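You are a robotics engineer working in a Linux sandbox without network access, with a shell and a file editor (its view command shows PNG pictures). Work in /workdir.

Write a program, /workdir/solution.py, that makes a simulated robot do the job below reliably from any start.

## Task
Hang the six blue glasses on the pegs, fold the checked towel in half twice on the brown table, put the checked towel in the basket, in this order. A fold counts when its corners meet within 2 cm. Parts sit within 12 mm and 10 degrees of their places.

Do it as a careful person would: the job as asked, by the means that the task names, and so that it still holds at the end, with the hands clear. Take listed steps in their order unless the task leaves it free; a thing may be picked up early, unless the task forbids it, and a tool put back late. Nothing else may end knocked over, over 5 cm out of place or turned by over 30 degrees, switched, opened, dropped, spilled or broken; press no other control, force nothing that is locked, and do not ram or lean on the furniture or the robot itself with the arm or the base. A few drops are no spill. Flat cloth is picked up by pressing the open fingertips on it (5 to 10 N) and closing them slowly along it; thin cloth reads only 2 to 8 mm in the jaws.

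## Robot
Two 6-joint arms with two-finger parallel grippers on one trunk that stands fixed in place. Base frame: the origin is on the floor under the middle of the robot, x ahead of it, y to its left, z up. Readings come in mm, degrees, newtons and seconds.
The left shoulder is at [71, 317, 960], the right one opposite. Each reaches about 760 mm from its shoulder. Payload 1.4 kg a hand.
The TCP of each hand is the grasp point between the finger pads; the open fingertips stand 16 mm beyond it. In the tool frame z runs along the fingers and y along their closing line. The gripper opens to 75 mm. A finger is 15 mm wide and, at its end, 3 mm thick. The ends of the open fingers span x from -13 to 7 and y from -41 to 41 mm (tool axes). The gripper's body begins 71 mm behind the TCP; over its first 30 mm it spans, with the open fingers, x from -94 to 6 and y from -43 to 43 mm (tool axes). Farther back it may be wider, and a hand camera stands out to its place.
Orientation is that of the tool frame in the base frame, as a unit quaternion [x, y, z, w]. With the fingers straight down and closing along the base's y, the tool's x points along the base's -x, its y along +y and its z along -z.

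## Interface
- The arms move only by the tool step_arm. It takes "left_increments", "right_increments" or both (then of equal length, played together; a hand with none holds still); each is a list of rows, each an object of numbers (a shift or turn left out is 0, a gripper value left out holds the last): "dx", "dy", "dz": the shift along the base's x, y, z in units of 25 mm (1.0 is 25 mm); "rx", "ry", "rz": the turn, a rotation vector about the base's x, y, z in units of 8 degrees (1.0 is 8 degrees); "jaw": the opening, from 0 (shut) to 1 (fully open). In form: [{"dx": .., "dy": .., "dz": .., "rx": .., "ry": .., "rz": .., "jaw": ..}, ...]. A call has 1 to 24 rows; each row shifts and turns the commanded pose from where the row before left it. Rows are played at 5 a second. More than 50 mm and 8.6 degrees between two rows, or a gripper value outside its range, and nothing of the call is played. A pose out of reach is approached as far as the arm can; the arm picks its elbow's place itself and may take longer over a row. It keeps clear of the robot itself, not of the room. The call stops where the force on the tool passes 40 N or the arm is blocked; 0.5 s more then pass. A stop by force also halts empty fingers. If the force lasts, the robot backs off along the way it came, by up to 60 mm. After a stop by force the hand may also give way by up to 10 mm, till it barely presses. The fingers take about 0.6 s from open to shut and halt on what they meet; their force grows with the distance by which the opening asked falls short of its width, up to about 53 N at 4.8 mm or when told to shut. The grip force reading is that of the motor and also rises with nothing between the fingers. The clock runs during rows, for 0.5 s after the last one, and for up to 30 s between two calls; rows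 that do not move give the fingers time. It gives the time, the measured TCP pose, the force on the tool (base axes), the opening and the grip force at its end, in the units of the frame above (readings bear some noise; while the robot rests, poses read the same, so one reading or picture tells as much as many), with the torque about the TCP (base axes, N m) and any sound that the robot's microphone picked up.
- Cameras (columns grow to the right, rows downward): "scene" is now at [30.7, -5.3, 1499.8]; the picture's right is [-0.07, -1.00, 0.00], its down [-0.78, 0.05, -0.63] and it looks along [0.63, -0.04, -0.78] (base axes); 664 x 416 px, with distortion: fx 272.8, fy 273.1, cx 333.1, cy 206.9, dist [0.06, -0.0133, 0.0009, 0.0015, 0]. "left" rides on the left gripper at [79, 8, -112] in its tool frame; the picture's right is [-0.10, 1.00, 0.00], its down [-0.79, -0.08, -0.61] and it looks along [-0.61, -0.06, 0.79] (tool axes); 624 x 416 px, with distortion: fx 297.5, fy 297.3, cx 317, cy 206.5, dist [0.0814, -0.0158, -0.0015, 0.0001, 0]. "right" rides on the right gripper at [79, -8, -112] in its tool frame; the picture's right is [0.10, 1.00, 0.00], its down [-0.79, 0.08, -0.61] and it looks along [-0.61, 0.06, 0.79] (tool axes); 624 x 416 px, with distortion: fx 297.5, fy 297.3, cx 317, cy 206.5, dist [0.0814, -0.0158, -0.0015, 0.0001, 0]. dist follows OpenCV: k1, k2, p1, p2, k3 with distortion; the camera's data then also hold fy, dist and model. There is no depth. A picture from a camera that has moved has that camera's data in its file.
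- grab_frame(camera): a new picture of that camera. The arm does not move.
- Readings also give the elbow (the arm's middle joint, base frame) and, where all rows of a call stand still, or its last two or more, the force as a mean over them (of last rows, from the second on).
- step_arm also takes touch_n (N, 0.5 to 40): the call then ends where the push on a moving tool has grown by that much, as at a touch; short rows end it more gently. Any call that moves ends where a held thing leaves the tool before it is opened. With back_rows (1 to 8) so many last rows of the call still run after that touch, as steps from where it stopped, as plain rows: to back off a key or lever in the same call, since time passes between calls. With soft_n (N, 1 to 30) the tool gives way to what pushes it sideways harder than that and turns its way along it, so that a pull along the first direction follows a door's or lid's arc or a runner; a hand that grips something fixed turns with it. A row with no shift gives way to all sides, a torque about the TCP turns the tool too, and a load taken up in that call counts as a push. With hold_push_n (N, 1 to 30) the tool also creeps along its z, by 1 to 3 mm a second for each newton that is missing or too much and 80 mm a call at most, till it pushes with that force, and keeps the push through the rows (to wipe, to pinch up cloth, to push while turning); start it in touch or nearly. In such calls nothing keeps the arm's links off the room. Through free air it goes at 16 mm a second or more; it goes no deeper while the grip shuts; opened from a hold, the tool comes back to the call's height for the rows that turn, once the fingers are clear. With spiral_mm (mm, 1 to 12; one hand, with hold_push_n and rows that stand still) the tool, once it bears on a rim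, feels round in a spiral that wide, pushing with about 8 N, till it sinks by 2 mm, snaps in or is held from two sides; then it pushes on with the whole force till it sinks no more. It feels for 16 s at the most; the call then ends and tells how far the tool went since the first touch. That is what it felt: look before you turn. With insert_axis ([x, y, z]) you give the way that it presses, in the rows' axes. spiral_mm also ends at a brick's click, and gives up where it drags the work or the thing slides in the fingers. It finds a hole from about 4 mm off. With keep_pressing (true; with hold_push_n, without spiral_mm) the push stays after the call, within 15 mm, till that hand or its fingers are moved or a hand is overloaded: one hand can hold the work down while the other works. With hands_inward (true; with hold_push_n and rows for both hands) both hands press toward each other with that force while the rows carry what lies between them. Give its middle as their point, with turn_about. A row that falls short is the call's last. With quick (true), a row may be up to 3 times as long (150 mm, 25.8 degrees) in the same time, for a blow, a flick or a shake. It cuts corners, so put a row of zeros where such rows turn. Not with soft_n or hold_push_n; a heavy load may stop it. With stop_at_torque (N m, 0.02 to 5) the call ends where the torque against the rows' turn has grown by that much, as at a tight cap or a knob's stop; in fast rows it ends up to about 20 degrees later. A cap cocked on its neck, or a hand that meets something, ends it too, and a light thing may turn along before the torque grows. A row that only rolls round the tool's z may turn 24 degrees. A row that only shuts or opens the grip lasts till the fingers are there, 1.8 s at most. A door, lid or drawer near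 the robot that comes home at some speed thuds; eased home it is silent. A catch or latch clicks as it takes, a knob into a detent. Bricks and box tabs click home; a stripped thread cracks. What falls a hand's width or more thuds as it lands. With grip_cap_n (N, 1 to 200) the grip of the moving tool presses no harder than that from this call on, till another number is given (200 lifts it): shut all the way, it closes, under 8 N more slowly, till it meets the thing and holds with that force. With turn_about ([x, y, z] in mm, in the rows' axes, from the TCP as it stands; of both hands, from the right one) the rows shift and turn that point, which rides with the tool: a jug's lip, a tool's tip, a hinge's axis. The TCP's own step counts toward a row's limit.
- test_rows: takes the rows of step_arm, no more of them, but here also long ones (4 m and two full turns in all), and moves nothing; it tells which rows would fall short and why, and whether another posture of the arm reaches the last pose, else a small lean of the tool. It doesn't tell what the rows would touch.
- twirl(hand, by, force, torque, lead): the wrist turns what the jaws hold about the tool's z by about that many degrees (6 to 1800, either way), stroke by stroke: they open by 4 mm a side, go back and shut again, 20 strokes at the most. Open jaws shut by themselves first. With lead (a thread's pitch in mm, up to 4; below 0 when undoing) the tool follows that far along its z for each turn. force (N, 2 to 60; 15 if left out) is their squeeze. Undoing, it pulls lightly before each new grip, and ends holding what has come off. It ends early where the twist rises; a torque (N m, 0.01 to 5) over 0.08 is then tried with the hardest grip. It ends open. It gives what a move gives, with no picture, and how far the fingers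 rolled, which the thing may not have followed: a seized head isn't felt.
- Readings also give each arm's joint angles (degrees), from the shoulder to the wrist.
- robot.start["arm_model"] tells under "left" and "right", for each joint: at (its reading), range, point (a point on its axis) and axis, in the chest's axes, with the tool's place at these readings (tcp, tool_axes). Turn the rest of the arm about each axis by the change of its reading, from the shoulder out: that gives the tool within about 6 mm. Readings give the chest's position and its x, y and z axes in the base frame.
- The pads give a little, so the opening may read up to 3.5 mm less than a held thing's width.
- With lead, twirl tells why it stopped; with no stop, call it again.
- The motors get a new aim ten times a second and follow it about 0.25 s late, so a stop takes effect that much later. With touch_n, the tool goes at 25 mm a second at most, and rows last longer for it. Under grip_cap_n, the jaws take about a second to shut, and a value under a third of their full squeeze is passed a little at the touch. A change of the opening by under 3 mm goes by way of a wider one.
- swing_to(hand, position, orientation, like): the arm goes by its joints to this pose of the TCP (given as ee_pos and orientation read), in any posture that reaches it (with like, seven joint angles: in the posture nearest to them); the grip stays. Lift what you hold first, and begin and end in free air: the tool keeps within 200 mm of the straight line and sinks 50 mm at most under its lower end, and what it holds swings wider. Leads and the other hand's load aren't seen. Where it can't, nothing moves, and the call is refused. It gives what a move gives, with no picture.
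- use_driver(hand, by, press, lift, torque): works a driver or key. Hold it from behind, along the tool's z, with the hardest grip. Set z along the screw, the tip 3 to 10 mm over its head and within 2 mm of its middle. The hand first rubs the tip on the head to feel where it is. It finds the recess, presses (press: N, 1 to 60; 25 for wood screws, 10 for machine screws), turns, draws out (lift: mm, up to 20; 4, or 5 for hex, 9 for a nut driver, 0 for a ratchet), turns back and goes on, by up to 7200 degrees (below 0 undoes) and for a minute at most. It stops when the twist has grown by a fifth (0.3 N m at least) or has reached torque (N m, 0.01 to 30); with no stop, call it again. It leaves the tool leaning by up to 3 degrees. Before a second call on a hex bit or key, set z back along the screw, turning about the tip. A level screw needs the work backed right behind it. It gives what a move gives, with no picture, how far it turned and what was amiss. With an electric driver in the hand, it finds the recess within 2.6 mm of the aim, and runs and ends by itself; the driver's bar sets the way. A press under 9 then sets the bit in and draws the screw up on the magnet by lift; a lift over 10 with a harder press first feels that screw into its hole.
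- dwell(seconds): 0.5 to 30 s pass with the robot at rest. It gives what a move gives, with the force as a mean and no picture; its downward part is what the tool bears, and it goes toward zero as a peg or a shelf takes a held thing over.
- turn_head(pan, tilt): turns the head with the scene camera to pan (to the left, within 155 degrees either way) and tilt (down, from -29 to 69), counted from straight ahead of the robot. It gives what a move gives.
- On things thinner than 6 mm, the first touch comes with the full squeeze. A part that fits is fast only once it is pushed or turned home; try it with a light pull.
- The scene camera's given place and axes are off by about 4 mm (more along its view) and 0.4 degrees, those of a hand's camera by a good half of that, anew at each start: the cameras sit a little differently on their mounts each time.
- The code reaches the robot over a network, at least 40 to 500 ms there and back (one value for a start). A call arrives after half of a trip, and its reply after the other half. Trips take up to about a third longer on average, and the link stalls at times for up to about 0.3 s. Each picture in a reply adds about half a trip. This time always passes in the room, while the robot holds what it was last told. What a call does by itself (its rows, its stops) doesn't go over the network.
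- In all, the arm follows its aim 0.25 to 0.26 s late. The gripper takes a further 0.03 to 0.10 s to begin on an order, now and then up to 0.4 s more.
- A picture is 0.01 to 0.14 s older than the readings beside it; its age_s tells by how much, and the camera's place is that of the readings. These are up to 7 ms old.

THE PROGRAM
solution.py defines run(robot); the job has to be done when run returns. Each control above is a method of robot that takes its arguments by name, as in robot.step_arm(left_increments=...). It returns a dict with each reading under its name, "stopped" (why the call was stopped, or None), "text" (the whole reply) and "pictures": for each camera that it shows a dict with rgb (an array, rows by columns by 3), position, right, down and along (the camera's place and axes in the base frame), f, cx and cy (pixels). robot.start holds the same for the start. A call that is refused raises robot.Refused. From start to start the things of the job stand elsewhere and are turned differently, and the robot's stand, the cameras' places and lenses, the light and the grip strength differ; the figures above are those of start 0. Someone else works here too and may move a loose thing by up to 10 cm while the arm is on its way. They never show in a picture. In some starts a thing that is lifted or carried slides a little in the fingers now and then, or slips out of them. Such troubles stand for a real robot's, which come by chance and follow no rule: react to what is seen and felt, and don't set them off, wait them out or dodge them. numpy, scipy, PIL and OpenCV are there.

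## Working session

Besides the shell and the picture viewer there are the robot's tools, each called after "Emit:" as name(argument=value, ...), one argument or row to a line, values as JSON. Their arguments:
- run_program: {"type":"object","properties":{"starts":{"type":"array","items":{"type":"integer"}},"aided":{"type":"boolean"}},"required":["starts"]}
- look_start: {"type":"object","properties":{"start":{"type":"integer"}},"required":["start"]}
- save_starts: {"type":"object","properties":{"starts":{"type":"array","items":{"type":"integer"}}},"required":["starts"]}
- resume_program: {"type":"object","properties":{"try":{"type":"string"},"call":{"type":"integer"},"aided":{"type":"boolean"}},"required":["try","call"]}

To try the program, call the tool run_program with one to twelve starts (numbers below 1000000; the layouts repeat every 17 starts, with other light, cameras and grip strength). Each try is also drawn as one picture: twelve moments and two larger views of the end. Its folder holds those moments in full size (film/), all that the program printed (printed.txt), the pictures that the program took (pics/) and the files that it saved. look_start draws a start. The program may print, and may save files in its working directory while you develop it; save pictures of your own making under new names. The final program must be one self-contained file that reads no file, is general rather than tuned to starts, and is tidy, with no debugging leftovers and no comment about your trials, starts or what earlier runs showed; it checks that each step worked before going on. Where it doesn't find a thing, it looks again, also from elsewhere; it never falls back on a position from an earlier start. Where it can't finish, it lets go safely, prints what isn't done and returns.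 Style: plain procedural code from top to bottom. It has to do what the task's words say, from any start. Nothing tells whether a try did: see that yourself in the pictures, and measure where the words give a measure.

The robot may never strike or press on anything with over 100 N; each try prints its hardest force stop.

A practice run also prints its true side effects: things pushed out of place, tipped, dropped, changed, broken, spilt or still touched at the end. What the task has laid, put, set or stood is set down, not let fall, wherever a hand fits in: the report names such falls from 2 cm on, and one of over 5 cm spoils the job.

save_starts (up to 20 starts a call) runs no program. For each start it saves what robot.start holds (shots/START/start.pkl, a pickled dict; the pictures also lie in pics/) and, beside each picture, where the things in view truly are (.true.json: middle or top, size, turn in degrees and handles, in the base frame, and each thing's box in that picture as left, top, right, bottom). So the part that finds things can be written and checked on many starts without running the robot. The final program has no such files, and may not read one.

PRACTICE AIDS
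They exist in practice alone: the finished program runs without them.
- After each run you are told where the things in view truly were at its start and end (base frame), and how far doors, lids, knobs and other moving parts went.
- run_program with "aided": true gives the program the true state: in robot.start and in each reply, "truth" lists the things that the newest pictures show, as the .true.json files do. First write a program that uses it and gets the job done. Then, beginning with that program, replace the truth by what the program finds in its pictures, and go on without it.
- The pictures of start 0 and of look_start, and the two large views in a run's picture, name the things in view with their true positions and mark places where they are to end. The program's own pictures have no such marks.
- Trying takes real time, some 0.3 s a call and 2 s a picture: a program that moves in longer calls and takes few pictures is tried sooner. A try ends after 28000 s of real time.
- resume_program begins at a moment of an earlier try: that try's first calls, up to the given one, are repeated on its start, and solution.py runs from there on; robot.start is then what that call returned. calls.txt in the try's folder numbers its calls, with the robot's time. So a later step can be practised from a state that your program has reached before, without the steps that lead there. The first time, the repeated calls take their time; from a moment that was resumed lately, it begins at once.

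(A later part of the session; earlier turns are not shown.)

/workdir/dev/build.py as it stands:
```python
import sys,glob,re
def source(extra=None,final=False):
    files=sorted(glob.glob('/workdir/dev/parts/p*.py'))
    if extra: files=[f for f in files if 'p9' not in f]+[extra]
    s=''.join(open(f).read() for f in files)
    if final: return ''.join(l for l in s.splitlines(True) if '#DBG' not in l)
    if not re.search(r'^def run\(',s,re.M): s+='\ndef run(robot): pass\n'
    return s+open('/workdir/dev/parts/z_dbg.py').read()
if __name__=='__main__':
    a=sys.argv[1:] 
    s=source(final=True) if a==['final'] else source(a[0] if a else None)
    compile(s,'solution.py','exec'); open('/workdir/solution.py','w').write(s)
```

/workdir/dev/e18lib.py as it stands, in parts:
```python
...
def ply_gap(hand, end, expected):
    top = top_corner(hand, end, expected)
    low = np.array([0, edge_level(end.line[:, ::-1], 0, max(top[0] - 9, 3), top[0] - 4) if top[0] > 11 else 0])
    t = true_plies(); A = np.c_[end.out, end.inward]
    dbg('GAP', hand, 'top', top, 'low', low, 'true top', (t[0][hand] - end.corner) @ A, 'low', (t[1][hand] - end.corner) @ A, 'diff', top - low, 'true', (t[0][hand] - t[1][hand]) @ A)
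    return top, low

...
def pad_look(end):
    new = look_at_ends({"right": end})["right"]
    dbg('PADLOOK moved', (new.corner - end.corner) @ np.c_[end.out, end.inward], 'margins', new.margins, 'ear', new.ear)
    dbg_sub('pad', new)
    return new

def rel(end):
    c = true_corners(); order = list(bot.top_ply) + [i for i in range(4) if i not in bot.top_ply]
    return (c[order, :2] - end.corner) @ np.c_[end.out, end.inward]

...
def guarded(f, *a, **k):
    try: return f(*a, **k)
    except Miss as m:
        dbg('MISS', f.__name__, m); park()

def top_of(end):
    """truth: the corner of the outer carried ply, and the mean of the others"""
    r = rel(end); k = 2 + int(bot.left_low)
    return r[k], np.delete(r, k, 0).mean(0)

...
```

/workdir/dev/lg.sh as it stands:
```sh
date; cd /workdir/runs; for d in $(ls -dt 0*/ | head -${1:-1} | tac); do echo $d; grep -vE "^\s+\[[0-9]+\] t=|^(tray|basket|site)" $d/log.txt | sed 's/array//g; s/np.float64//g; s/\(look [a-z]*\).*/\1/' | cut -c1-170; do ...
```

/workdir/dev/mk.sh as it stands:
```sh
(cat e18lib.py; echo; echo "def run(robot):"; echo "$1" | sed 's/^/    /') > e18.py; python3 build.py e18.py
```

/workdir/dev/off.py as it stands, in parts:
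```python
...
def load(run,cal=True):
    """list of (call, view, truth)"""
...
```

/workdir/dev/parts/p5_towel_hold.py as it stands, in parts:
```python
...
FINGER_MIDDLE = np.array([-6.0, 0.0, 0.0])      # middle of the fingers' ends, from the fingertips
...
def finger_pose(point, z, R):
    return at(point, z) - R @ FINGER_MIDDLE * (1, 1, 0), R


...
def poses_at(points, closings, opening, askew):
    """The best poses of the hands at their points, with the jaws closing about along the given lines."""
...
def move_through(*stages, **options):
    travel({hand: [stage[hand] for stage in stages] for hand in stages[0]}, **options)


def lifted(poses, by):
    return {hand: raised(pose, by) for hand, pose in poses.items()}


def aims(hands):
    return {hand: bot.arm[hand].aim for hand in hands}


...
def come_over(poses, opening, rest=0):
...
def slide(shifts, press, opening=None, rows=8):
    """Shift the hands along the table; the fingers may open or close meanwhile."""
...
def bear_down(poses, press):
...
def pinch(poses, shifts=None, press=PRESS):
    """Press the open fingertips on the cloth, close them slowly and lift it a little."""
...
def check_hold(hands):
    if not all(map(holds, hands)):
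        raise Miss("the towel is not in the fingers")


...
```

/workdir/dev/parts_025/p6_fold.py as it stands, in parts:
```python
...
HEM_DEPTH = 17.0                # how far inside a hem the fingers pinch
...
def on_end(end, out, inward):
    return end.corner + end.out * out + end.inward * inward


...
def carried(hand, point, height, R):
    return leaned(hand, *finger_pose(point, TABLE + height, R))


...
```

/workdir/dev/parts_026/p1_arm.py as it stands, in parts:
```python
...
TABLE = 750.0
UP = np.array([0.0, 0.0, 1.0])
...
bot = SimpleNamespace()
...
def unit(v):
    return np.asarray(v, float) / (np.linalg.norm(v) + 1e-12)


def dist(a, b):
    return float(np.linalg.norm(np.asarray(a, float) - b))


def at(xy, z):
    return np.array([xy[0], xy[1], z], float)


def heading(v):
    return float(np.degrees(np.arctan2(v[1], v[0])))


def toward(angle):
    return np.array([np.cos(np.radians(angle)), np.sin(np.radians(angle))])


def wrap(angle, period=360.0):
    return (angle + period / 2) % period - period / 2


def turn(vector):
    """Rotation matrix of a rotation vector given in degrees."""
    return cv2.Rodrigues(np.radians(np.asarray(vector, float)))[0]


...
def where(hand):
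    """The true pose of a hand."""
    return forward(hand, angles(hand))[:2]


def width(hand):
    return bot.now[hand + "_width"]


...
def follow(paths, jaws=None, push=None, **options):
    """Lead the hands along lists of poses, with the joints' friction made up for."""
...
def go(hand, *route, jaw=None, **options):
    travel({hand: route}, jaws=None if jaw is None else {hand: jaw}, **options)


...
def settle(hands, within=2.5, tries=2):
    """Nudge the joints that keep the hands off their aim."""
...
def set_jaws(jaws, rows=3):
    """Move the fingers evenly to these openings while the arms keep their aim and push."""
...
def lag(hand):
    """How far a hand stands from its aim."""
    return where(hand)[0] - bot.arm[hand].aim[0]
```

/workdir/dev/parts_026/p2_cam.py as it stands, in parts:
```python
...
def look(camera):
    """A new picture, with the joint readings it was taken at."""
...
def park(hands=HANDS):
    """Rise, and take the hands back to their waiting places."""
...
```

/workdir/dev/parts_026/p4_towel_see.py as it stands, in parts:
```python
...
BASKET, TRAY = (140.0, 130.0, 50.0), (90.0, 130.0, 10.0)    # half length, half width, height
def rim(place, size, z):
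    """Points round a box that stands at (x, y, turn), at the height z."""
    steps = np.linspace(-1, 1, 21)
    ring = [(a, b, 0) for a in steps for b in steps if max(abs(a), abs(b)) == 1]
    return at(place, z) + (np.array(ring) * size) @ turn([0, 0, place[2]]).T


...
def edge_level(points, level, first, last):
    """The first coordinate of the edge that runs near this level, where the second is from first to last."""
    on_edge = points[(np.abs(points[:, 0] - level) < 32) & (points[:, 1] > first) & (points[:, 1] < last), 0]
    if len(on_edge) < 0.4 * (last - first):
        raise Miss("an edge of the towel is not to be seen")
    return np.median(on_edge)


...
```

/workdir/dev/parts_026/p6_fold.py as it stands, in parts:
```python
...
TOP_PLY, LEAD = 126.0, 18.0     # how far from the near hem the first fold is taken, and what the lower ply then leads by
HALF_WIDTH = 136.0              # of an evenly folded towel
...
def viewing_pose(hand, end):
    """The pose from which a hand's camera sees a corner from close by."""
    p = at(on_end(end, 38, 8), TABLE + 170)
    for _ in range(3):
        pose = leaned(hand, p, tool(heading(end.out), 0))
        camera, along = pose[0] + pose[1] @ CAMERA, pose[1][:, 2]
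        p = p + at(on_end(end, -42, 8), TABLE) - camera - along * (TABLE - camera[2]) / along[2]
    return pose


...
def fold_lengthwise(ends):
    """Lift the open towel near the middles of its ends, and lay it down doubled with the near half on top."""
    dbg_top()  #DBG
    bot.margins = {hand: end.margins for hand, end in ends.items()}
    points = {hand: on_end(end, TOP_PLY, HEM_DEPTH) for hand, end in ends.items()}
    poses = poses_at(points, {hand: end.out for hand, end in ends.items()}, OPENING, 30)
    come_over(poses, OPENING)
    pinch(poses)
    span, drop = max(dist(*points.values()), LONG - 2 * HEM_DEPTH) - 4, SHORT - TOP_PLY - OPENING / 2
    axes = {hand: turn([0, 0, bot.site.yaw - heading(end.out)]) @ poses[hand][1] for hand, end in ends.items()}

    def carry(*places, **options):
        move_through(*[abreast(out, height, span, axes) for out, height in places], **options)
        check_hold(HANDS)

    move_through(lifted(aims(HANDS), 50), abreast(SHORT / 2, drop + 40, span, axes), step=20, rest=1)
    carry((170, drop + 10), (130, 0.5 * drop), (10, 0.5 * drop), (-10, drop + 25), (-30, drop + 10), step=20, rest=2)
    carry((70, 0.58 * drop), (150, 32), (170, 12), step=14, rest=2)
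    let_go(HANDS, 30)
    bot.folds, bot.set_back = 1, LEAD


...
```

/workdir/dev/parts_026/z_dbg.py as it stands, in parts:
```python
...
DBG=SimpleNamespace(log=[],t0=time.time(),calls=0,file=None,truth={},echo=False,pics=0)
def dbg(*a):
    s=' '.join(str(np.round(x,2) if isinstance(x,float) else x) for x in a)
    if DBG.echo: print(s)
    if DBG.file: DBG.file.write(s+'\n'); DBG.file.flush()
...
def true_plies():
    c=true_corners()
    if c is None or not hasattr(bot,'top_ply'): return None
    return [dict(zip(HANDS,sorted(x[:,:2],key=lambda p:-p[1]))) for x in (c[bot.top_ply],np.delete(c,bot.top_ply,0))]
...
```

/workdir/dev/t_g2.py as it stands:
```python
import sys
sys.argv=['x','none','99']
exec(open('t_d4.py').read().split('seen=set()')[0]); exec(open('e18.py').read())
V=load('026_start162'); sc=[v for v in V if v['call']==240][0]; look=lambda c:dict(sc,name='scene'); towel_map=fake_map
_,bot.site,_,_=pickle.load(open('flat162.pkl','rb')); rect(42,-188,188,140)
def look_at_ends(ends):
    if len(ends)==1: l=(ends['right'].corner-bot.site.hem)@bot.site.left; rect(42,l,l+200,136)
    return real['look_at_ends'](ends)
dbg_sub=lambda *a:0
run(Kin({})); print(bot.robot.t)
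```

```bash
cd /workdir/dev; bash lg.sh | grep -v "look \|DRAG"
```

```text
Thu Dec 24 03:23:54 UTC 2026
031_start162/
PINCH {'left': 2.0, 'right': 2.0}
ENDS {'left': (3.7), 'right': (1.7)} {'left': [[-2, 7], [22, 2]], 'right': [[-2, 2], [21, 6]]}
strip left stripes [-14.1   1.1] breadth 147.37
strip right stripes [-14.4  12.2] breadth 145.66
SUB strip [[21, 6, 7], [32, 376, 2], [-2, 2, 1], [8, 375, 9]] spread 378 top 764.0
left low True
GAP left top [21.4  1.1] low [0.  2.4] true top [21.5  1.8] low [-2.4  6.9] diff [21.4 -1.3] true [23.9 -5.1]
GAP right top [21.1 12.2] low [ 0.  -0.6] true top [20.7  6.2] low [-2.4  1.9] diff [21.1 12.7] true [23.1  4.4]
CRASH Traceback (most recent call last):
  File "solution.py", line 2298, in run
    try: _run(Proxy(robot))
         ~~~~^^^^^^^^^^^^^^
  File "solution.py", line 2236, in run
    end = fold_q(true_up2(ends, gain=1.7, tries=1), near=4, short=-6, room=60)
                 ~~~~~~~~^^^^^^^^^^^^^^^^^^^^^^^^^
  File "solution.py", line 2110, in true_up2
    ends = dict(ends, **look_at_ends({h: ends[h] for h in off}))
                        ~~~~~~~~~~~~^^^^^^^^^^^^^^^^^^^^^^^^^^^
  File "solution.py", line 1774, in look_at_ends
    ends = {hand: end_near(towel_map(look(hand), end.corner, 220, 1.0, THICK[bot.folds]), end) for hand, end in ends.items()}
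                  ~~~~~~~~^^^^^^^^^^^^^^^^^^^^^^^^^^^^^^^^^^^^^^^^^^^^^^^^^^^^^^^^^^^^^^^^^^^^
  File "solution.py", line 1198, in end_near
    corner = corner + np.([edge_level(points[:, ::way], 0, first, last) for way in (1, -1)]) @ ways
                                ~~~~~~~~~~^^^^^^^^^^^^^^^^^^^^^^^^^^^^^^^^^^
  File "solution.py", line 1185, in edge_level
    raise Miss("an edge of the towel is not to be seen")
<run_path>.Miss: an edge of the towel is not to be seen

END real 160.34
```

```bash
cd /workdir/runs/031_start162; tail -42 log.txt | grep -v "^  File\|^    [a-z~^]" | sed 's/array//g; s/held\[[^]]*\]//g; s/rot\[[^]]*\]//g' | cut -c1-250 | head -24; ls pics; cd /workdir/dev; python3 - <<'EOF'
import cv2,glob,numpy as np
fs=sorted(glob.glob('/workdir/runs/031_start162/pics/*_[lr]*.png'))[-4:]
im=[cv2.imread(f) for f in fs]; print(fs)
cv2.imwrite('m1.png',np.vstack([np.hstack(im[:2]),np.hstack(im[2:])]))
EOF
```

```text
   [242] look right [[344, -131, 751], [348, 243, 759], [372, 246, 752], [367, -125, 757]] 0.54 764.0
ENDS {'left': np.float64(3.7), 'right': np.float64(1.7)} {'left': [[-2, 7], [22, 2]], 'right': [[-2, 2], [21, 6]]}
strip left stripes [-14.1   1.1] breadth 147.37
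strip right stripes [-14.4  12.2] breadth 145.66
SUB strip [[21, 6, 7], [32, 376, 2], [-2, 2, 1], [8, 375, 9]] spread 378 top 764.0
left low True
GAP left top [21.4  1.1] low [0.  2.4] true top [21.5  1.8] low [-2.4  6.9] diff [21.4 -1.3] true [23.9 -5.1]
GAP right top [21.1 12.2] low [ 0.  -0.6] true top [20.7  6.2] low [-2.4  1.9] diff [21.1 12.7] true [23.1  4.4]
   [243] t=435.3 real=109   l:[383.3 230.3 838.2] off[-6.4 -1.6 -1.8]   F[2.6, -1.0, 0.3] w0.0/42.0 r:[380.6 -92.2 838.6] off[-1.3  0.7 -1.4]   F[2.9, 0.8, 0.1] w0.0/37.9
   [244] t=437.4 real=111   l:[386.9 229.  765.1] off[-2.8 -2.9 -0.9]   F[-0.8, -0.3, 1.2] w0.0/42.1 r:[381.  -90.3 766.8] off[-0.9  2.5  0.8]   F[0.3, -0.5, 1.4] w0.0/37.7
   [245] t=438.6 real=112   l:[386.8 232.4 765.3] off[-2.9  0.4 -0.7]   F[-2.9, 1.5, 0.0] w0.0/42.9
   [246] t=439.9 real=115   l:[386.3 233.6 751.2] off[-3.4  1.6  1.2]   F[0.5, 0.6, 3.4] w0.0/42.1 r:[380.3 -90.6 750.9] off[-1.6  2.2  0.9]   F[0.4, -0.7, 1.9] w0.0/37.8
   [247] t=441.2 real=120   l:[385.7 233.1 750.5] off[-4.   1.2  0.5]   F[0.0, 0.0, 7.5] w0.0/42.7 r:[380.2 -91.4 750.4] off[-1.6  1.5  0.4]   F[-0.7, 0.1, 6.6] w0.0/38.0
   [248] t=444.0 real=133   l:[361.1 228.8 750.8] off[16.  -1.2  0.8]   F[4.1, 1.1, 3.0] w0.0/42.3 r:[ 356.2 -107.   752.3] off[15.5 12.5  2.3]   F[3.2, 3.0, 3.7] w0.0/37.3
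   [249] t=445.7 real=139   l:[349.9 230.4 750.4] off[16.8 -2.3  0.4]   F[3.9, -0.6, 1.9] w0.0/42.1 r:[ 350.1 -112.5  753.6] off[19.7 13.6  3.6]   F[3.8, 3.5, 3.0] w0.0/38.0
   [250] t=446.9 real=145   r:[ 345.2 -115.7  753.8] off[19.1 11.6  3.8]   F[2.4, 3.7, 3.0] w0.0/37.1
DRAG {'left': ([-36.6,  -1.6]), 'right': ([-34.3, -22.2])} left {'left': ([-0.8,  1.1]), 'right': ([0.6, 2. ])} lead {'left': ([-20.8,   3.5]), 'right': ([-20.7, -10.1])}
   [251] t=448.1 real=150   l:[351.3 230.5 750.6] off[1.6 0.6 0.6]   F[-2.1, 0.6, 4.5] w0.0/42.8 r:[ 343.4 -116.2  752.8] off[0.6 3.  2.8]   F[-3.5, -0.4, 6.4] w0.0/38.0
   [252] t=449.5 real=154   l:[351.4 230.1 787.5] off[1.7 0.2 1.5]   F[-0.6, -0.4, -1.4] w0.0/42.3 r:[ 341.3 -116.4  786. ] off[-1.4  2.8 -0. ]   F[0.0, -0.3, -1.0] w0.0/38.2
   [253] t=453.4 real=159   l:[385.4 243.6 920.3] off[-2.4  2.6  0.3]   F[-3.9, 0.2, -0.8] w75.1/0.0 r:[ 381.2 -126.   919.9] off[-2.7 -2.  -0.1]   F[-4.2, -3.1, -1.9] w75.1/0.1
   [254] look left [[344, -131, 751], [323, 239, 755], [338, 240, 753], [368, -126, 759]] 0.53 766.0
CRASH Traceback (most recent call last):
         ~~~~^^^^^^^^^^^^^^
                 ~~~~~~~~^^^^^^^^^^^^^^^^^^^^^^^^^
267_right.json
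267_right.png
268_scene.json
268_scene.png
282_left.json
282_left.png
283_right.json
283_right.png
296_left.json
296_left.png
['/workdir/runs/031_start162/pics/267_right.png', '/workdir/runs/031_start162/pics/282_left.png', '/workdir/runs/031_start162/pics/283_right.png', '/workdir/runs/031_start162/pics/296_left.png']
```

View /workdir/dev/m1.png

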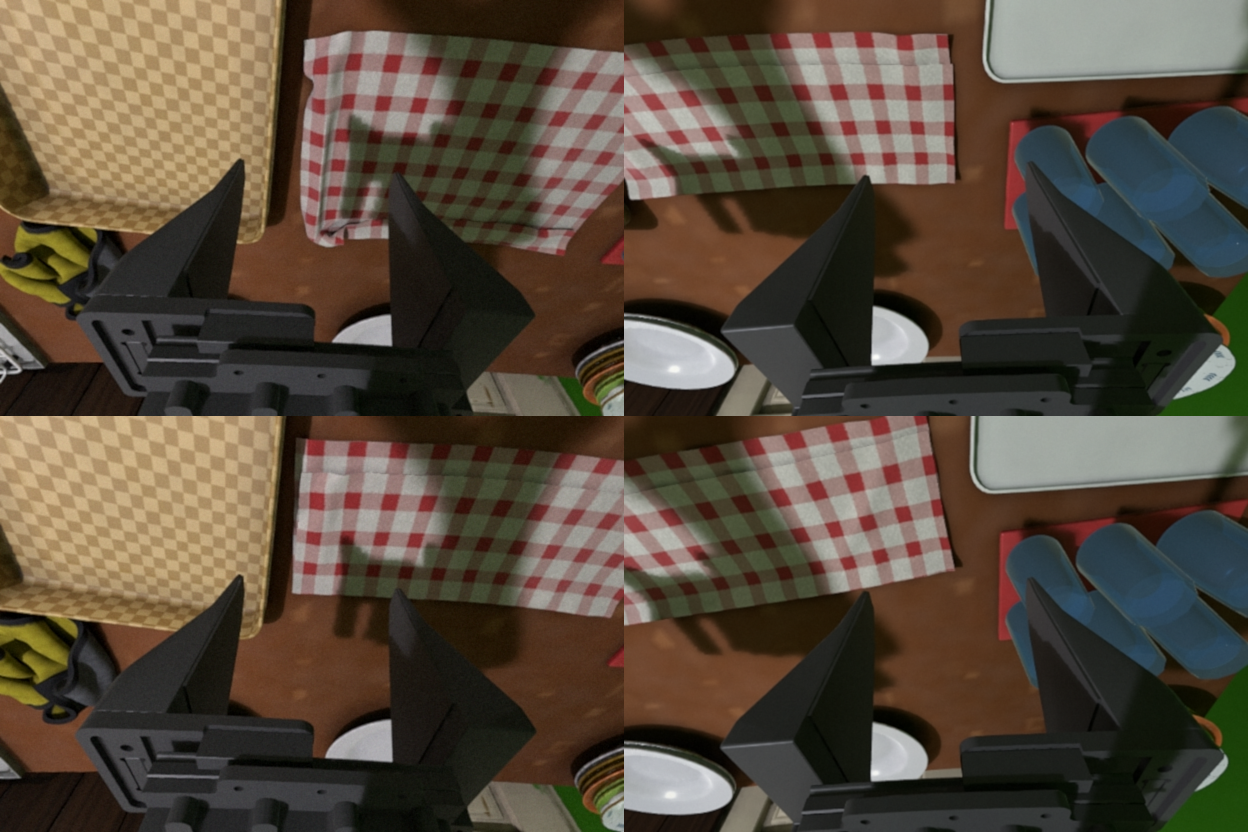

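```bash
cd /workdir/dev; python3 - <<'EOF'
p='parts/p6_fold.py'; s=open(p).read()
s=s.replace("p = at(on_end(end, 38, 8), TABLE + 170)","p = at(on_end(end, 12, 8), TABLE + 200)").replace("at(on_end(end, -42, 8), TABLE)","at(on_end(end, -66, 8), TABLE)")
open(p,'w').write(s)
p='e18lib.py'; s=open(p).read()
s+='''
def pm2(ends, tops, shifts, opening=34., press=6., depth=(22, 24), lift=16, closing='inward', iron=3):
    points = {h: on_end(ends[h], *(top + depth)) for h, top in tops.items()}
    dbg('PM2', tops, shifts, opening, press, depth, closing, iron)
    shifts = {h: ends[h].out * s[0] + ends[h].inward * s[1] for h, s in shifts.items()}
    poses = poses_at(points, {h: getattr(ends[h], closing) for h in tops}, opening, 45)
    come_over(poses, opening); bear_down(poses, press)
    still = {h: np.zeros(2) for h in tops}
    def show(label):
        t = true_plies(); dbg('   ', label, {h: np.r_[(t[0][h] - ends[h].corner) @ np.c_[ends[h].out, ends[h].inward], (t[1][h] - ends[h].corner) @ np.c_[ends[h].out, ends[h].inward]].round() for h in tops})
    slide(still, press, opening=0); show('closed')
    down = aims(tops); moved = {h: (p + at(shifts[h], 0), R) for h, (p, R) in down.items()}
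    move_through(lifted(down, lift), lifted(moved, lift), lifted(moved, 6), step=6, rest=1); show('moved')
    dbg('w', [width(h) for h in tops], [lag(h) for h in tops])
    slide(still, iron, opening + 4, rows=6); show('opened')
    move_through(lifted(aims(poses), 45), step=14); show('left')

def true_up3(ends, tries=1, **how):
    expected = {h: np.array([max(2 * (edge_level(e.line, HALF_WIDTH + LEAD / 2, 40, 110) - HALF_WIDTH), 11), 4]) for h, e in ends.items()}
    for k in range(tries + 1):
        plies = {h: ply_gap(h, e, expected[h]) for h, e in ends.items()}
        off = [h for h, (top, low) in plies.items() if dist(top, low) > 11]
        if not off or k == tries: return ends
        pm2(ends, {h: plies[h][0] for h in off}, {h: (plies[h][1] - plies[h][0]) * (1, 0.6) for h in off}, **how)
        ends = dict(ends, **look_at_ends({h: ends[h] for h in off}))
        expected = {h: np.array([9, 3]) for h in ends}
'''
open(p,'w').write(s)
EOF
bash mk.sh "ends = quick_strip(robot,126.); note_left_low(); dbg('left low', bot.left_low)
end = fold_q(true_up3(ends, tries=2), near=4, short=-6, room=60)
top, rest = top_of(end); guarded(pinch_move, end, top, rest - top + (0, 14))
end = guarded(pad_look, end) or end
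top, rest = top_of(end); guarded(pinch_move, end, top, rest - top, opening=28., press=5., iron=0, closing=end.out)
end = guarded(pad_look, end) or end
r = rel(end); guarded(pin_push, end, 1, max(r[:,1].max(), 12), along=r[:,0].mean()+10)
r = rel(end); guarded(pin_push, end, 0, max(r[:,0].max(), 12), along=r[:,1].mean()+10)
end = guarded(pad_look, end) or end
basket_open(end, opening=52.)"; python3 t_g2.py 2>&1 | tail -3
```

```text
PADLOOK moved [0. 0.] margins [34.4 71. ] ear 0.81
PINCH {'right': 3.0}
190.89999999999998
```

Emit:
resume_program(
  try="026_start162",
  call=227,
  aided=true,
)

```text
start 162: the program ran to its end; ended at 443 s after 21 calls; force stops 0; side effects: red towel is still touched; picture: runs/032_start162/film.png
truly, at the start (base frame, mm): 
truly, at the end (base frame, mm): blue glass middle [461.0, 482.0, 805.0], turned -108.0 degrees; blue glass middle [462.0, 407.0, 805.0], turned -95.0 degrees; blue glass middle [464.0, 335.0, 805.0], turned -60.0 degrees; blue glass middle [534.0, 478.0, 805.0], turned -113.0 degrees; blue glass middle [536.0, 410.0, 805.0], turned -80.0 degrees; blue glass middle [537.0, 337.0, 805.0], turned -12.0 degrees; checked towel middle [417.0, 67.0, 755.0], its own corners [[347.0, -127.0, 751.0], [344.0, 245.0, 756.0], [373.0, 230.0, 765.0], [362.0, -107.0, 754.0]], 52% lying open; brown table top [546.0, -193.0, 750.0], turned -90.0 degrees; towel basket top [380.0, -275.0, 754.0], turned -95.0 degrees; basket middle [380.0, -275.0, 775.0], turned -95.0 degrees; draining tray middle [308.0, 407.0, 755.0], turned -94.0 degrees; glass stand middle [500.0, 410.0, 787.0], turned -90.0 degrees; microfibre cloth middle [627.0, -421.0, 767.0], its own corners [[519.0, -388.0, 756.0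], [626.0, -423.0, 753.0], [676.0, -463.0, 753.0], [629.0, -425.0, 791.0]], 31% lying open; large soup plate middle [790.0, 60.0, 769.0], turned 160.0 degrees; large soup plate middle [784.0, -276.0, 769.0], turned -80.0 degrees; large soup plate middle [784.0, -276.0, 777.0], turned 40.0 degrees
CRASH Miss('stopped in row 5 (right hand): the held thing left the tool; the commanded pose is now the mea
```

```bash
cd /workdir/dev; bash lg.sh | grep -v "look \|DRAG"
```

```text
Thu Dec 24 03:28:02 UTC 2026
032_start162/
PINCH {'left': 2.3, 'right': 2.0}
ENDS {'left': (4.6), 'right': (2.6)} {'left': [[-2, 9], [25, 1]], 'right': [[-3, 3], [22, 7]]}
strip left stripes [-11.6   1. ] breadth 147.46
strip right stripes [-14.6  13.8] breadth 146.12
SUB strip [[22, 7, 6], [37, 380, 3], [-3, 3, 1], [9, 376, 6]] spread 381 top 765.0
left low True
GAP left top [23.9  1. ] low [0.  4.3] true top [24.6  0.8] low [-2.4  8.9] diff [23.9 -3.3] true [26.9 -8.1]
GAP right top [20.9 13.8] low [0.  0.3] true top [21.5  7.1] low [-2.7  3. ] diff [20.9 13.5] true [24.2  4.1]
PM2 {'left': ([23.9,  1. ]), 'right': ([20.9, 13.8])} {'left': ([-23.9,   2. ]), 'right': ([-20.9,  -8.1])} 34.0 6.0 (22, 24) inward 3
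    closed {'left': ([25., 17., -1.,  9.]), 'right': ([23., 16., -3.,  2.])}
CRASH Traceback (most recent call last):
  File "solution.py", line 2324, in run
    try: _run(Proxy(robot))
         ~~~~^^^^^^^^^^^^^^
  File "solution.py", line 2262, in run
    end = fold_q(true_up3(ends, tries=2), near=4, short=-6, room=60)
                 ~~~~~~~~^^^^^^^^^^^^^^^
  File "solution.py", line 2256, in true_up3
    pm2(ends, {h: plies[h][0] for h in off}, {h: (plies[h][1] - plies[h][0]) * (1, 0.6) for h in off}, **how)
    ~~~^^^^^^^^^^^^^^^^^^^^^^^^^^^^^^^^^^^^^^^^^^^^^^^^^^^^^^^^^^^^^^^^^^^^^^^^^^^^^^^^^^^^^^^^^^^^^^^^^^^^^^
  File "solution.py", line 2245, in pm2
    move_through(lifted(down, lift), lifted(moved, lift), lifted(moved, 6), step=6, rest=1); show('moved')
    ~~~~~~~~~~~~^^^^^^^^^^^^^^^^^^^^^^^^^^^^^^^^^^^^^^^^^^^^^^^^^^^^^^^^^^^^^^^^^^^^^^^^^^^
  File "solution.py", line 1303, in move_through
    travel({hand: [stage[hand] for stage in stages] for hand in stages[0]}, **options)
    ~~~~~~^^^^^^^^^^^^^^^^^^^^^^^^^^^^^^^^^^^^^^^^^^^^^^^^^^^^^^^^^^^^^^^^^^^^^^^^^^^^
  File "solution.py", line 311, in travel
    follow({hand: path + path[-1:] * rest for hand, path in paths.items()}, jaws, **options)
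    ~~~~~~^^^^^^^^^^^^^^^^^^^^^^^^^^^^^^^^^^^^^^^^^^^^^^^^^^^^^^^^^^^^^^^^^^^^^^^^^^^^^^^^^^
  File "solution.py", line 293, in follow
    send(*fit_rows(targets, jaws), **options)
    ~~~~^^^^^^^^^^^^^^^^^^^^^^^^^^^^^^^^^^^^^
  File "solution.py", line 247, in send
    raise Miss(bot.now["stopped"] or "an arm fell short of its pose")
<run_path>.Miss: stopped in row 5 (right hand): the held thing left the tool; the commanded pose is now the measured one

END real 126.51
```

```bash
cd /workdir/runs/032_start162; grep -E "^\s+\[" log.txt | sed 's/array//g; s/held\[[^]]*\]//g; s/rot\[[^]]*\]//g' | cut -c1-230 | tail -12; cd /workdir/dev; python3 - <<'EOF'
import pickle
for r in ('030','031','032'):
    L=pickle.load(open(f'/workdir/runs/{r}_start162/log.pkl','rb')); last=None
    for e in L:
        for t in e['r'].get('truth') or []:
            if t['name']=='basket' and t.get('middle')!=last: last=t.get('middle'); print(r,e['call'],e['name'],last)
EOF
```

```text
   [237] t=423.0 real=76   l:[473.5 233.2 763.2] off[-4.5 -3.8  1.2]   F[-3.5, 1.1, 0.6] w2.3/54.6 r:[ 474.7 -108.5  762.7] off[-3.3  4.5  0.7]   F[-4.7, -2.6, 0.9] w2.0/54.5
   [238] t=424.6 real=82   l:[478.  231.9 765. ] off[ 0.  -5.1  3. ]   F[-3.9, 0.5, 0.1] w30.2/0.0 r:[ 475.8 -109.7  762.7] off[-2.2  3.3  0.7]   F[-3.3, -1.2, 1.1] w29.6/0.1
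   [239] t=426.7 real=85   l:[478.9 234.5 848.8] off[ 0.9 -2.5 -3.2]   F[-0.1, 0.4, -1.2] w30.2/0.0 r:[ 476.8 -110.2  846.5] off[-1.2  2.8 -5.5]   F[-0.4, 1.1, -1.6] w29.6/0.0
   [240] t=430.8 real=89   l:[358.8 241.1 949.5] off[-5.2 -0.9 -0.5]   F[3.8, -1.3, 0.7] w74.5/0.0 r:[ 356.8 -116.3  947.7] off[-7.2  1.7 -2.3]   F[2.4, 0.9, 1.2] w75.1/0.1
   [241] look left [[346, -130, 751], [345, 244, 756], [372, 250, 753], [370, -124, 756]] 0.54 765.0
   [242] look right [[346, -130, 751], [345, 244, 756], [372, 250, 753], [370, -124, 756]] 0.54 765.0
   [243] t=433.2 real=94   l:[379.9 228.5 839. ] off[-5.5  0.6 -1. ]   F[1.0, 0.4, 0.1] w34.5/0.1 r:[377.  -94.1 838.5] off[-5.7  0.  -1.5]   F[0.1, -0.1, 0.6] w33.9/0.0
   [244] t=435.4 real=96   l:[383.6 226.3 765.4] off[-1.8 -1.5 -0.6]   F[0.8, 0.6, 0.7] w34.5/0.2 r:[380.7 -91.6 766.3] off[-2.   2.6  0.3]   F[0.2, -0.8, 1.1] w33.9/0.0
   [245] t=437.4 real=101   l:[382.5 226.3 751. ] off[-2.9 -1.6  1. ]   F[0.2, 0.4, 2.4] w36.5/0.0 r:[380.1 -92.3 751.9] off[-2.6  1.9  1.9]   F[1.0, 0.4, 1.8] w33.9/0.1
   [246] t=438.6 real=105   l:[382.7 226.7 750.3] off[-2.7 -1.2  0.3]   F[-0.8, 0.0, 9.1] w33.6/0.6 r:[379.7 -92.1 750.8] off[-3.   2.1  0.8]   F[-0.3, -0.7, 10.3] w33.9/0.0
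   [247] t=441.3 real=118   l:[382.5 228.  750.4] off[-2.9  0.1  0.4]   F[1.3, -0.5, 12.1] w7.8/27.6 r:[380.2 -96.2 750.3] off[-2.5 -2.   0.3]   F[-1.3, -1.1, 10.8] w1.7/2.5
   [248] t=443.0 real=127 stopped in row 5 (right hand): the held thing left the tool; the commanded pose is now the measured one  l:[383.4 228.1 765.3] off[22.   2.   9.3]   F[-1.7, 0.1, 0.6] w2.0/54.6 r:[379.7 -95.4 762.3] off[1
```

View /workdir/runs/032_start162/film.png

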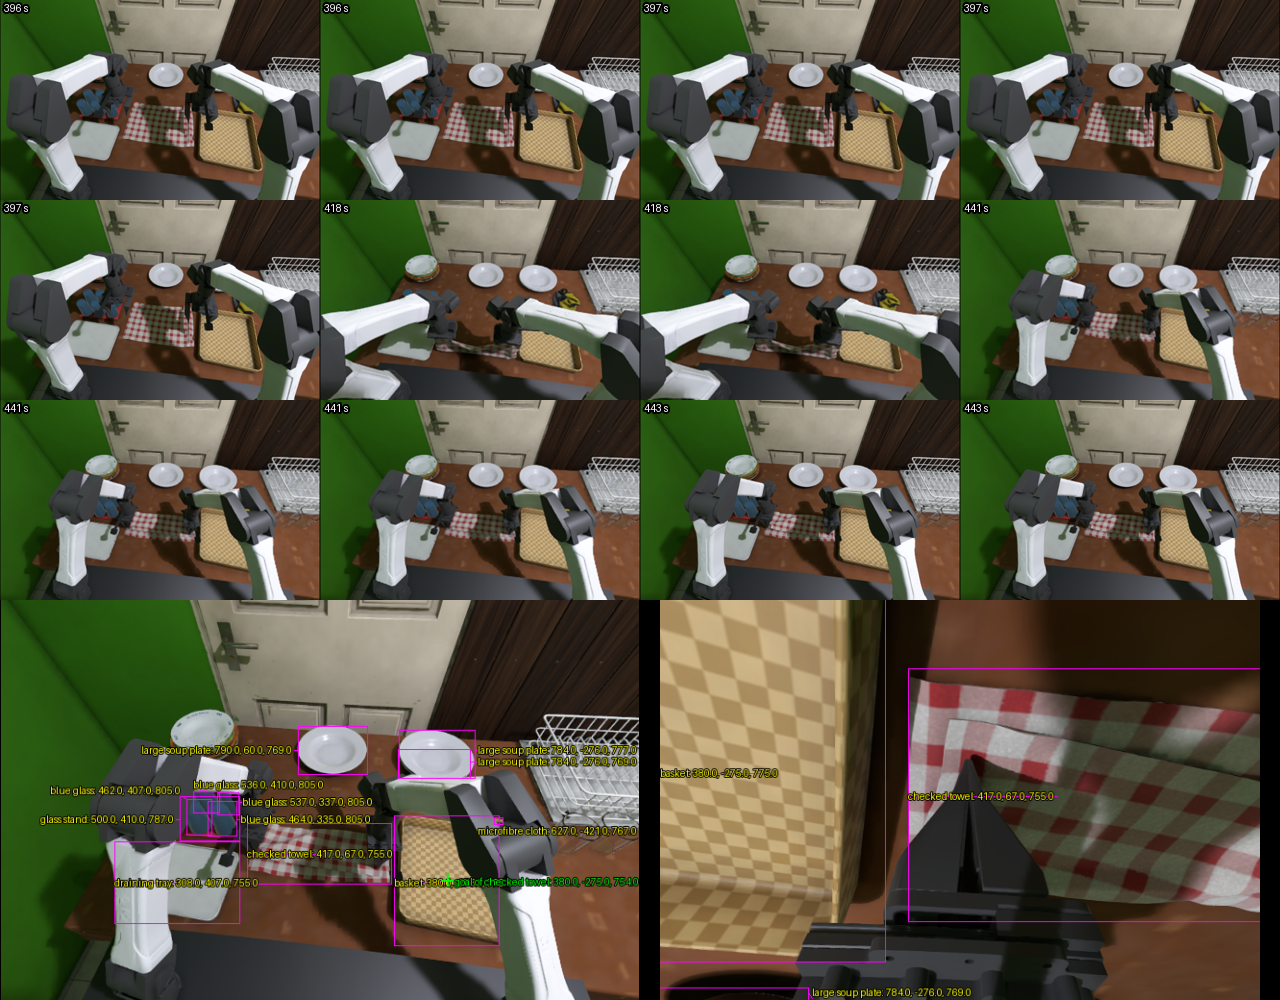

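```bash
cd /workdir/dev; cat >> e18lib.py <<'EOF'

def fence(ends, plies, opening=54., press=8., more=3, inside=0):
    points, ways, by = {}, {}, {}
    for h, (top, low) in plies.items():
        u = unit(top - low); lean = u[0] ** 2 - u[1] ** 2
        ways[h] = ends[h].out * u[0] + ends[h].inward * u[1]; by[h] = min(dist(top, low) + more, opening - 16)
        points[h] = on_end(ends[h], *(low + inside + 20 * np.maximum([-lean, lean], 0))) + ways[h] * opening / 2
    dbg('FENCE', plies, by, opening, press, inside)
    poses = poses_at(points, ways, opening, 30)
    come_over(poses, opening); bear_down(poses, press)
    def show(label):
        if bot.folds == 2: return dbg_sub(label, ends['right'])
        t = true_plies(); dbg('   ', label, {h: np.r_[(t[0][h] - ends[h].corner) @ np.c_[ends[h].out, ends[h].inward], (t[1][h] - ends[h].corner) @ np.c_[ends[h].out, ends[h].inward]].round() for h in plies})
    show('down'); before = {h: where(h)[0] for h in plies}
    shares = np.r_[np.arange(1, 8) / 7, 1]
    follow({h: [(p - at(ways[h], 0) * by[h] / 2 * s, R @ turn([0, 0, 0.1 * (k % 2)])) for k, s in enumerate(shares)] for h, (p, R) in aims(plies).items()},
           push={h: -UP * press for h in plies}, jaws={h: opening - by[h] * shares for h in plies})
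    show('drawn'); dbg('    hand moved', {h: round((before[h] - where(h)[0])[:2] @ ways[h], 1) for h in plies}, [width(h) for h in plies])
    for h in plies: look(h)
    move_through(lifted(aims(poses), 45), step=12); show('left')

def true_up4(ends, tries=1, **how):
    expected = {h: np.array([max(2 * (edge_level(e.line, HALF_WIDTH + LEAD / 2, 40, 110) - HALF_WIDTH), 11), 4]) for h, e in ends.items()}
    for k in range(tries + 1):
        plies = {h: ply_gap(h, e, expected[h]) for h, e in ends.items()}
        off = [h for h, (top, low) in plies.items() if dist(top, low) > 12]
        if not off or k == tries: return ends
        fence(ends, {h: (plies[h][1] + (plies[h][0] - plies[h][1]) * (1, 0.6), plies[h][1]) for h in off}, **how)
        ends = dict(ends, **look_at_ends({h: ends[h] for h in off}))
        expected = {h: np.array([9, 3]) for h in ends}

def pad_fence(end, axis=None, **how):
    r = rel(end); top = top_of(end)[0]; low = r.min(0)
    if axis is not None: low = np.where(np.arange(2) == axis, low, top); top = np.maximum(top, low + 8 * (np.arange(2) == axis))
    if dist(top, low) > 6: fence({'right': end}, {'right': (top, low)}, **how)
    return pad_look(end)

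def soft(f, end, *a, **k):
    return guarded(f, end, *a, **k) or end
EOF
bash mk.sh "ends = quick_strip(robot,126.); note_left_low(); dbg('left low', bot.left_low)
ends = soft(true_up4, ends, tries=2)
choose_site(look('scene'))
end = fold_q(ends, near=4, short=-4, room=60)
end = soft(pad_fence, end, 1)
end = soft(pad_fence, end, 0)
end = soft(pad_fence, end)
basket_open(end, opening=52.)"; python3 t_g2.py 2>&1 | tail -3
```

```text
    if len(ends)==1: l=(ends['right'].corner-bot.site.hem)@bot.site.left; rect(42,l,l+200,136)
                        ~~~~^^^^^^^^^
KeyError: 'right'
```

Emit:
resume_program(
  try="026_start162",
  call=227,
  aided=true,
)

```text
start 162: the program ran to its end; ended at 589 s after 106 calls; force stops 0; side effects: none; picture: runs/033_start162/film.png
truly, at the start (base frame, mm): 
truly, at the end (base frame, mm): blue glass middle [461.0, 482.0, 805.0], turned -108.0 degrees; blue glass middle [462.0, 407.0, 805.0], turned -95.0 degrees; blue glass middle [464.0, 335.0, 805.0], turned -60.0 degrees; blue glass middle [534.0, 478.0, 805.0], turned -113.0 degrees; blue glass middle [536.0, 410.0, 805.0], turned -80.0 degrees; blue glass middle [537.0, 337.0, 805.0], turned -12.0 degrees; checked towel middle [374.0, -167.0, 778.0], its own corners [[342.0, -100.0, 751.0], [287.0, -342.0, 756.0], [354.0, -147.0, 755.0], [343.0, -99.0, 759.0]], 33% lying open; brown table top [546.0, -193.0, 750.0], turned -90.0 degrees; towel basket top [379.0, -275.0, 754.0], turned -95.0 degrees; draining tray middle [308.0, 407.0, 755.0], turned -94.0 degrees; basket middle [379.0, -275.0, 775.0], turned -95.0 degrees; glass stand middle [500.0, 410.0, 787.0], turned -90.0 degrees; tumbler middle [510.0, -575.0, 796.0], turned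 -90.0 degrees; tumbler middle [522.0, -668.0, 796.0], turned -90.0 degrees
```

```bash
cd /workdir/dev; bash lg.sh | grep -v "look \|DRAG"
```

```text
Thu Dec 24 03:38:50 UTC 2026
033_start162/
PINCH {'left': 2.3, 'right': 2.0}
ENDS {'left': (4.5), 'right': (2.8)} {'left': [[-2, 8], [22, 2]], 'right': [[-2, 2], [18, 8]]}
strip left stripes [-13.7   1.3] breadth 147.44
strip right stripes [-16.4  13. ] breadth 145.29
SUB strip [[18, 8, 8], [32, 378, 2], [-2, 2, 1], [8, 375, 9]] spread 379 top 765.0
left low True
GAP left top [21.8  1.3] low [0.  2.7] true top [22.1  2.2] low [-1.9  7.8] diff [21.8 -1.4] true [24.  -5.7]
GAP right top [19.1 13. ] low [0.  0.1] true top [18.2  7.7] low [-2.   2.3] diff [19.1 13. ] true [20.2  5.4]
FENCE {'left': (([21.8,  1.9]), ([0. , 2.7])), 'right': (([19.1,  7.9]), ([0. , 0.1]))} {'left': 24.771609904619947, 'right': 23.642206745543945} 54.0 8.0 0
    down {'left': ([22.,  2., -2.,  8.]), 'right': ([19., 10., -1.,  2.])}
    drawn {'left': ([18.,  2., 14., 19.]), 'right': ([28., 21., 10.,  6.])}
    hand moved {'left': (-6.1), 'right': (-1.4)} [28.7, 29.3]
    left {'left': ([10.,  6.,  0., 15.]), 'right': ([10.,  4., -4.,  6.])}
ENDS {'left': (6.6), 'right': (5.5)} {'left': [[-4, 10], [6, 1]], 'right': [[-1, 6], [13, 4]]}
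GAP left top [7.9 0.9] low [0 0] true top [6.5 1.5] low [-3.8  9.8] diff [7.9 0.9] true [10.2 -8.3]
GAP right top [10.8  9.8] low [0 0] true top [13.2  4.3] low [-0.8  5.7] diff [10.8  9.8] true [14.  -1.4]
FENCE {'right': (([10.8,  5.9]), ([0, 0]))} {'right': 15.274640244062208} 54.0 8.0 0
    down {'right': ([14.,  5.,  1.,  5.])}
    drawn {'right': ([22.,  9.,  8.,  9.])}
    hand moved {'right': (-2.1)} [38.0]
    left {'right': ([ 9.,  3., -1.,  5.])}
ENDS {'right': (7.4)} {'right': [[3, 5], [13, 4]]}
GAP left top [7.9 0.9] low [0 0] true top [6.4 2.5] low [-3.8 10.8] diff [7.9 0.9] true [10.2 -8.3]
GAP right top [10.2  8.9] low [0 0] true top [12.7  4.1] low [2.7 5.2] diff [10.2  8.9] true [10.  -1.1]
PINCH {'left': 2.3}
SUB scooped [[-15, 359, 6], [12, 32, 30], [-15, 372, 1], [2, 49, 42]] spread 339 top 792.0
pull 45.75 gap 14.25
ENDS {'right': (7.5)} {'right': [[6, 0], [6, 14]]}
SUB pulled [[6, 14, 6], [3, 366, 30], [6, 0, 1], [-7, 354, 45]] spread 367 top 795.0
TAUT length 378.91 d 358.66 moved 33.32 held out 31.77
SUB down [[6, 14, 9], [13, 39, 18], [6, 1, 1], [1, 21, 19]] spread 39 top 812.0
SUB opened [[6, 14, 9], [10, 33, 23], [5, 1, 1], [7, 20, 24]] spread 33 top 807.0
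SUB swept [[5, 13, 5], [19, -8, 14], [5, 1, 1], [-7, 13, 10]] spread 33 top 776.0
SHORT left [ 370.  -121.6  810. ] 5.18
SUB FOLD2 [[5, 13, 5], [19, -8, 14], [5, 1, 1], [-7, 13, 10]] spread 33 top 776.0
ENDS {'right': (18.5)} {'right': [[16, 4], [4, 16], [30, -4], [16, 16]]}
PADLOOK moved [-11.   -2.8] margins [65.7 52.2] ear 18.49
SUB pad [[16, 16, 5], [30, -4, 14], [16, 4, 1], [4, 16, 10]] spread 33 top 776.0
FENCE {'right': (([ 3.8, 16.2]), ([ 3.8, -3.6]))} {'right': 22.824545532054785} 54.0 8.0 0
SUB down [[16, 16, 5], [32, -4, 2], [16, 4, 1], [-2, 19, 17]] spread 41 top 775.0
SUB drawn [[21, 22, 12], [32, 11, 1], [17, 19, 1], [-2, 17, 19]] spread 35 top 780.0
    hand moved {'right': (-5.7)} [30.7]
SUB left [[17, 16, 8], [31, -5, 5], [16, 7, 1], [-7, 8, 5]] spread 40 top 772.0
ENDS {'right': (12.2)} {'right': [[20, 13], [-3, 14], [35, 1], [21, 22]]}
PADLOOK moved [-3.9 -5.8] margins [70.5 46. ] ear 12.17
SUB pad [[21, 22, 8], [35, 1, 5], [20, 13, 1], [-3, 14, 5]] spread 40 top 772.0
FENCE {'right': (([ 4.8, 14. ]), ([-3.2, 14. ]))} {'right': 11.0} 54.0 8.0 0
SUB down [[21, 22, 6], [35, 1, 12], [20, 11, 1], [-3, 14, 5]] spread 40 top 772.0
SUB drawn [[24, 22, 10], [35, 0, 12], [20, 11, 5], [4, 16, 5]] spread 35 top 772.0
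    hand moved {'right': (-4.6)} [42.3]
SUB left [[21, 21, 6], [34, -1, 8], [19, 10, 1], [-6, 17, 4]] spread 44 top 772.0
ENDS {'right': (15.0)} {'right': [[21, 10], [-4, 16], [36, 0], [23, 22]]}
PADLOOK moved [-2.4  0.2] margins [67.9 48.9] ear 14.97
SUB pad [[23, 22, 6], [36, 0, 8], [21, 10, 1], [-4, 16, 4]] spread 44 top 772.0
FENCE {'right': (([-4.5, 16.4]), ([-4.5, -0. ]))} {'right': 19.450083632243526} 54.0 8.0 0
SUB down [[23, 22, 6], [36, 0, 8], [21, 10, 1], [-5, 16, 3]] spread 45 top 772.0
SUB drawn [[23, 23, 7], [36, 0, 6], [23, 16, 1], [-5, 20, 3]] spread 46 top 772.0
    hand moved {'right': (-6.9)} [33.9]
SUB left [[22, 20, 7], [36, -2, 4], [21, 11, 1], [-7, 9, 1]] spread 44 top 771.0
ENDS {'right': (10.6)} {'right': [[24, 14], [-4, 13], [38, 1], [25, 23]]}
PADLOOK moved [-2.4 -3.3] margins [71.1 44.7] ear 10.65
SUB pad [[25, 23, 7], [38, 1, 4], [24, 14, 1], [-4, 13, 1]] spread 44 top 771.0
PINCH {'right': 2.3}
SUB scooped [[27, 25, 6], [36, 0, 5], [25, 14, 1], [22, 27, 32]] spread 30 top 790.0
SUB over [[27, 272, 8], [42, 222, 5], [26, 270, 1], [8, 22, 61]] spread 250 top 832.0
SUB opened [[27, 272, 9], [43, 225, 5], [26, 271, 1], [-2, 24, 6]] spread 249 top 821.0
SUB BASKET [[27, 272, 9], [43, 225, 5], [26, 271, 1], [-3, 24, 6]] spread 249 top 821.0
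END real 480.41
```

```bash
cd /workdir/dev; cat >> e18lib.py <<'EOF'

def fold_d(ends, angle=45., opening=40., outside=7., roll=2, press=9., height=13, flap=24, bow=40, sweep=34, top=150, room=60, along=0, spread_to=18):
    park(["right"])
    source, target = ends["left"], ends["right"]
    c, s = toward(angle)
    way = c * source.inward + s * source.out
    point = on_end(source, along, 0) + way * (opening / 2 - outside)
    R = poses_at({"left": point}, {"left": way}, opening, 30)["left"][1]
    R = turn([0, 0, wrap(heading(way) - heading(R[:, 1]), 180)]) @ R
    pose = finger_pose(point, TABLE, turn(np.cross(at(way, 0), UP) * roll) @ R)
    dbg('az', heading(R[:, 1]) - 90); dbg_sub('before', source)
    come_over({"left": pose}, opening)
    pinch({"left": pose}, {"left": way * (opening / 2 + 4)}, press)
    def tips_at(end):
        tip, axes = where("left"); return np.r_[((tip + axes @ FINGER_MIDDLE)[:2] - end.corner) @ np.c_[end.out, end.inward], tip[2] - TABLE].round()
    dbg_sub("scooped", source); dbg('tips', tips_at(source)); look("left")
    start = point + way * opening / 2
    gap = np.linalg.norm(rim(bot.basket, BASKET, 0)[:, :2] - on_end(target, 20, 0), axis=1).min()
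    pull = np.clip(max(room - gap, -150 - target.corner[1]), 0, 130)
    start = start - source.inward * pull
    go("left", carried("left", start, 30, R), step=12, rest=1)
    check_hold(["left"])
    target.corner = target.corner + target.inward * pull * 0.8
    target = look_at_ends({"right": target})["right"]
    dbg_sub("pulled", target)
    park(["right"])
    back = c * target.inward + s * target.out
    spin = wrap(heading(-back) - heading(way))
    goal = on_end(target, along, 0) + back * flap
    def stage(share, h, b): return carried("left", start + (goal - start) * share + target.out * bow * b, h, turn([0, 0, spin * min(1, share * 1.1)]) @ R)
    go("left", stage(0.2, 0.62 * top, 0), stage(0.5, top, 0.6), step=15)
    look("scene")
    go("left", stage(0.82, 0.6 * top, 1), stage(0.96, height + 22, 0.35), stage(1, height + 12, 0), step=14, rest=2)
    settle(["left"], within=3, tries=1)
    go("left", stage(1, height, 0), step=6, rest=1)
    dbg_sub("down", target); dbg('tips', tips_at(target)); look("left")
    set_jaws({"left": spread_to}, rows=3)
    dbg_sub("opened", target)
    if sweep: slide({"left": -back * sweep}, 0)
    dbg_sub("swept", target)
    move_through(lifted(aims(["left"]), 45), step=18)
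    dbg_sub("FOLD2", target)
    bot.folds = 2
    park(["left"])
    return pad_look(target)
EOF
python3 - <<'EOF'
p='/workdir/dev/parts/p6_fold.py'; s=open(p).read()
s=s.replace("on_end(end, TOP_PLY, HEM_DEPTH) for hand","on_end(end, TOP_PLY + DBG.force.get(hand, 0), HEM_DEPTH) for hand")
open(p,'w').write(s)
EOF
bash mk.sh "DBG.force.update(left=8, right=3); ends = quick_strip(robot,126.); note_left_low()
choose_site(look('scene'))
end = fold_d(ends)"; python3 t_g2.py 2>&1 | tail -3
```

```text
ENDS {'right': np.float64(0.8)} {'right': []}
PADLOOK moved [0. 0.] margins [34.4 71. ] ear 0.81
72.19999999999999
```

Emit:
resume_program(
  try="026_start162",
  call=227,
  aided=true,
)

```text
start 162: the program ran to its end; ended at 479 s after 39 calls; force stops 0; side effects: none; picture: runs/034_start162/film.png
truly, at the start (base frame, mm): 
truly, at the end (base frame, mm): blue glass middle [461.0, 482.0, 805.0], turned -108.0 degrees; blue glass middle [462.0, 407.0, 805.0], turned -95.0 degrees; blue glass middle [467.0, 342.0, 805.0], turned -68.0 degrees; blue glass middle [534.0, 478.0, 805.0], turned -113.0 degrees; blue glass middle [537.0, 410.0, 805.0], turned -80.0 degrees; blue glass middle [537.0, 337.0, 805.0], turned -12.0 degrees; checked towel middle [390.0, 15.0, 756.0], its own corners [[361.0, -117.0, 751.0], [289.0, 138.0, 751.0], [340.0, -109.0, 759.0], [328.0, -80.0, 759.0]], 37% lying open; brown table top [546.0, -193.0, 750.0], turned -90.0 degrees; towel basket top [380.0, -275.0, 754.0], turned -95.0 degrees; basket middle [380.0, -275.0, 775.0], turned -95.0 degrees; draining tray middle [308.0, 407.0, 755.0], turned -94.0 degrees; glass stand middle [500.0, 410.0, 787.0], turned -90.0 degrees
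```

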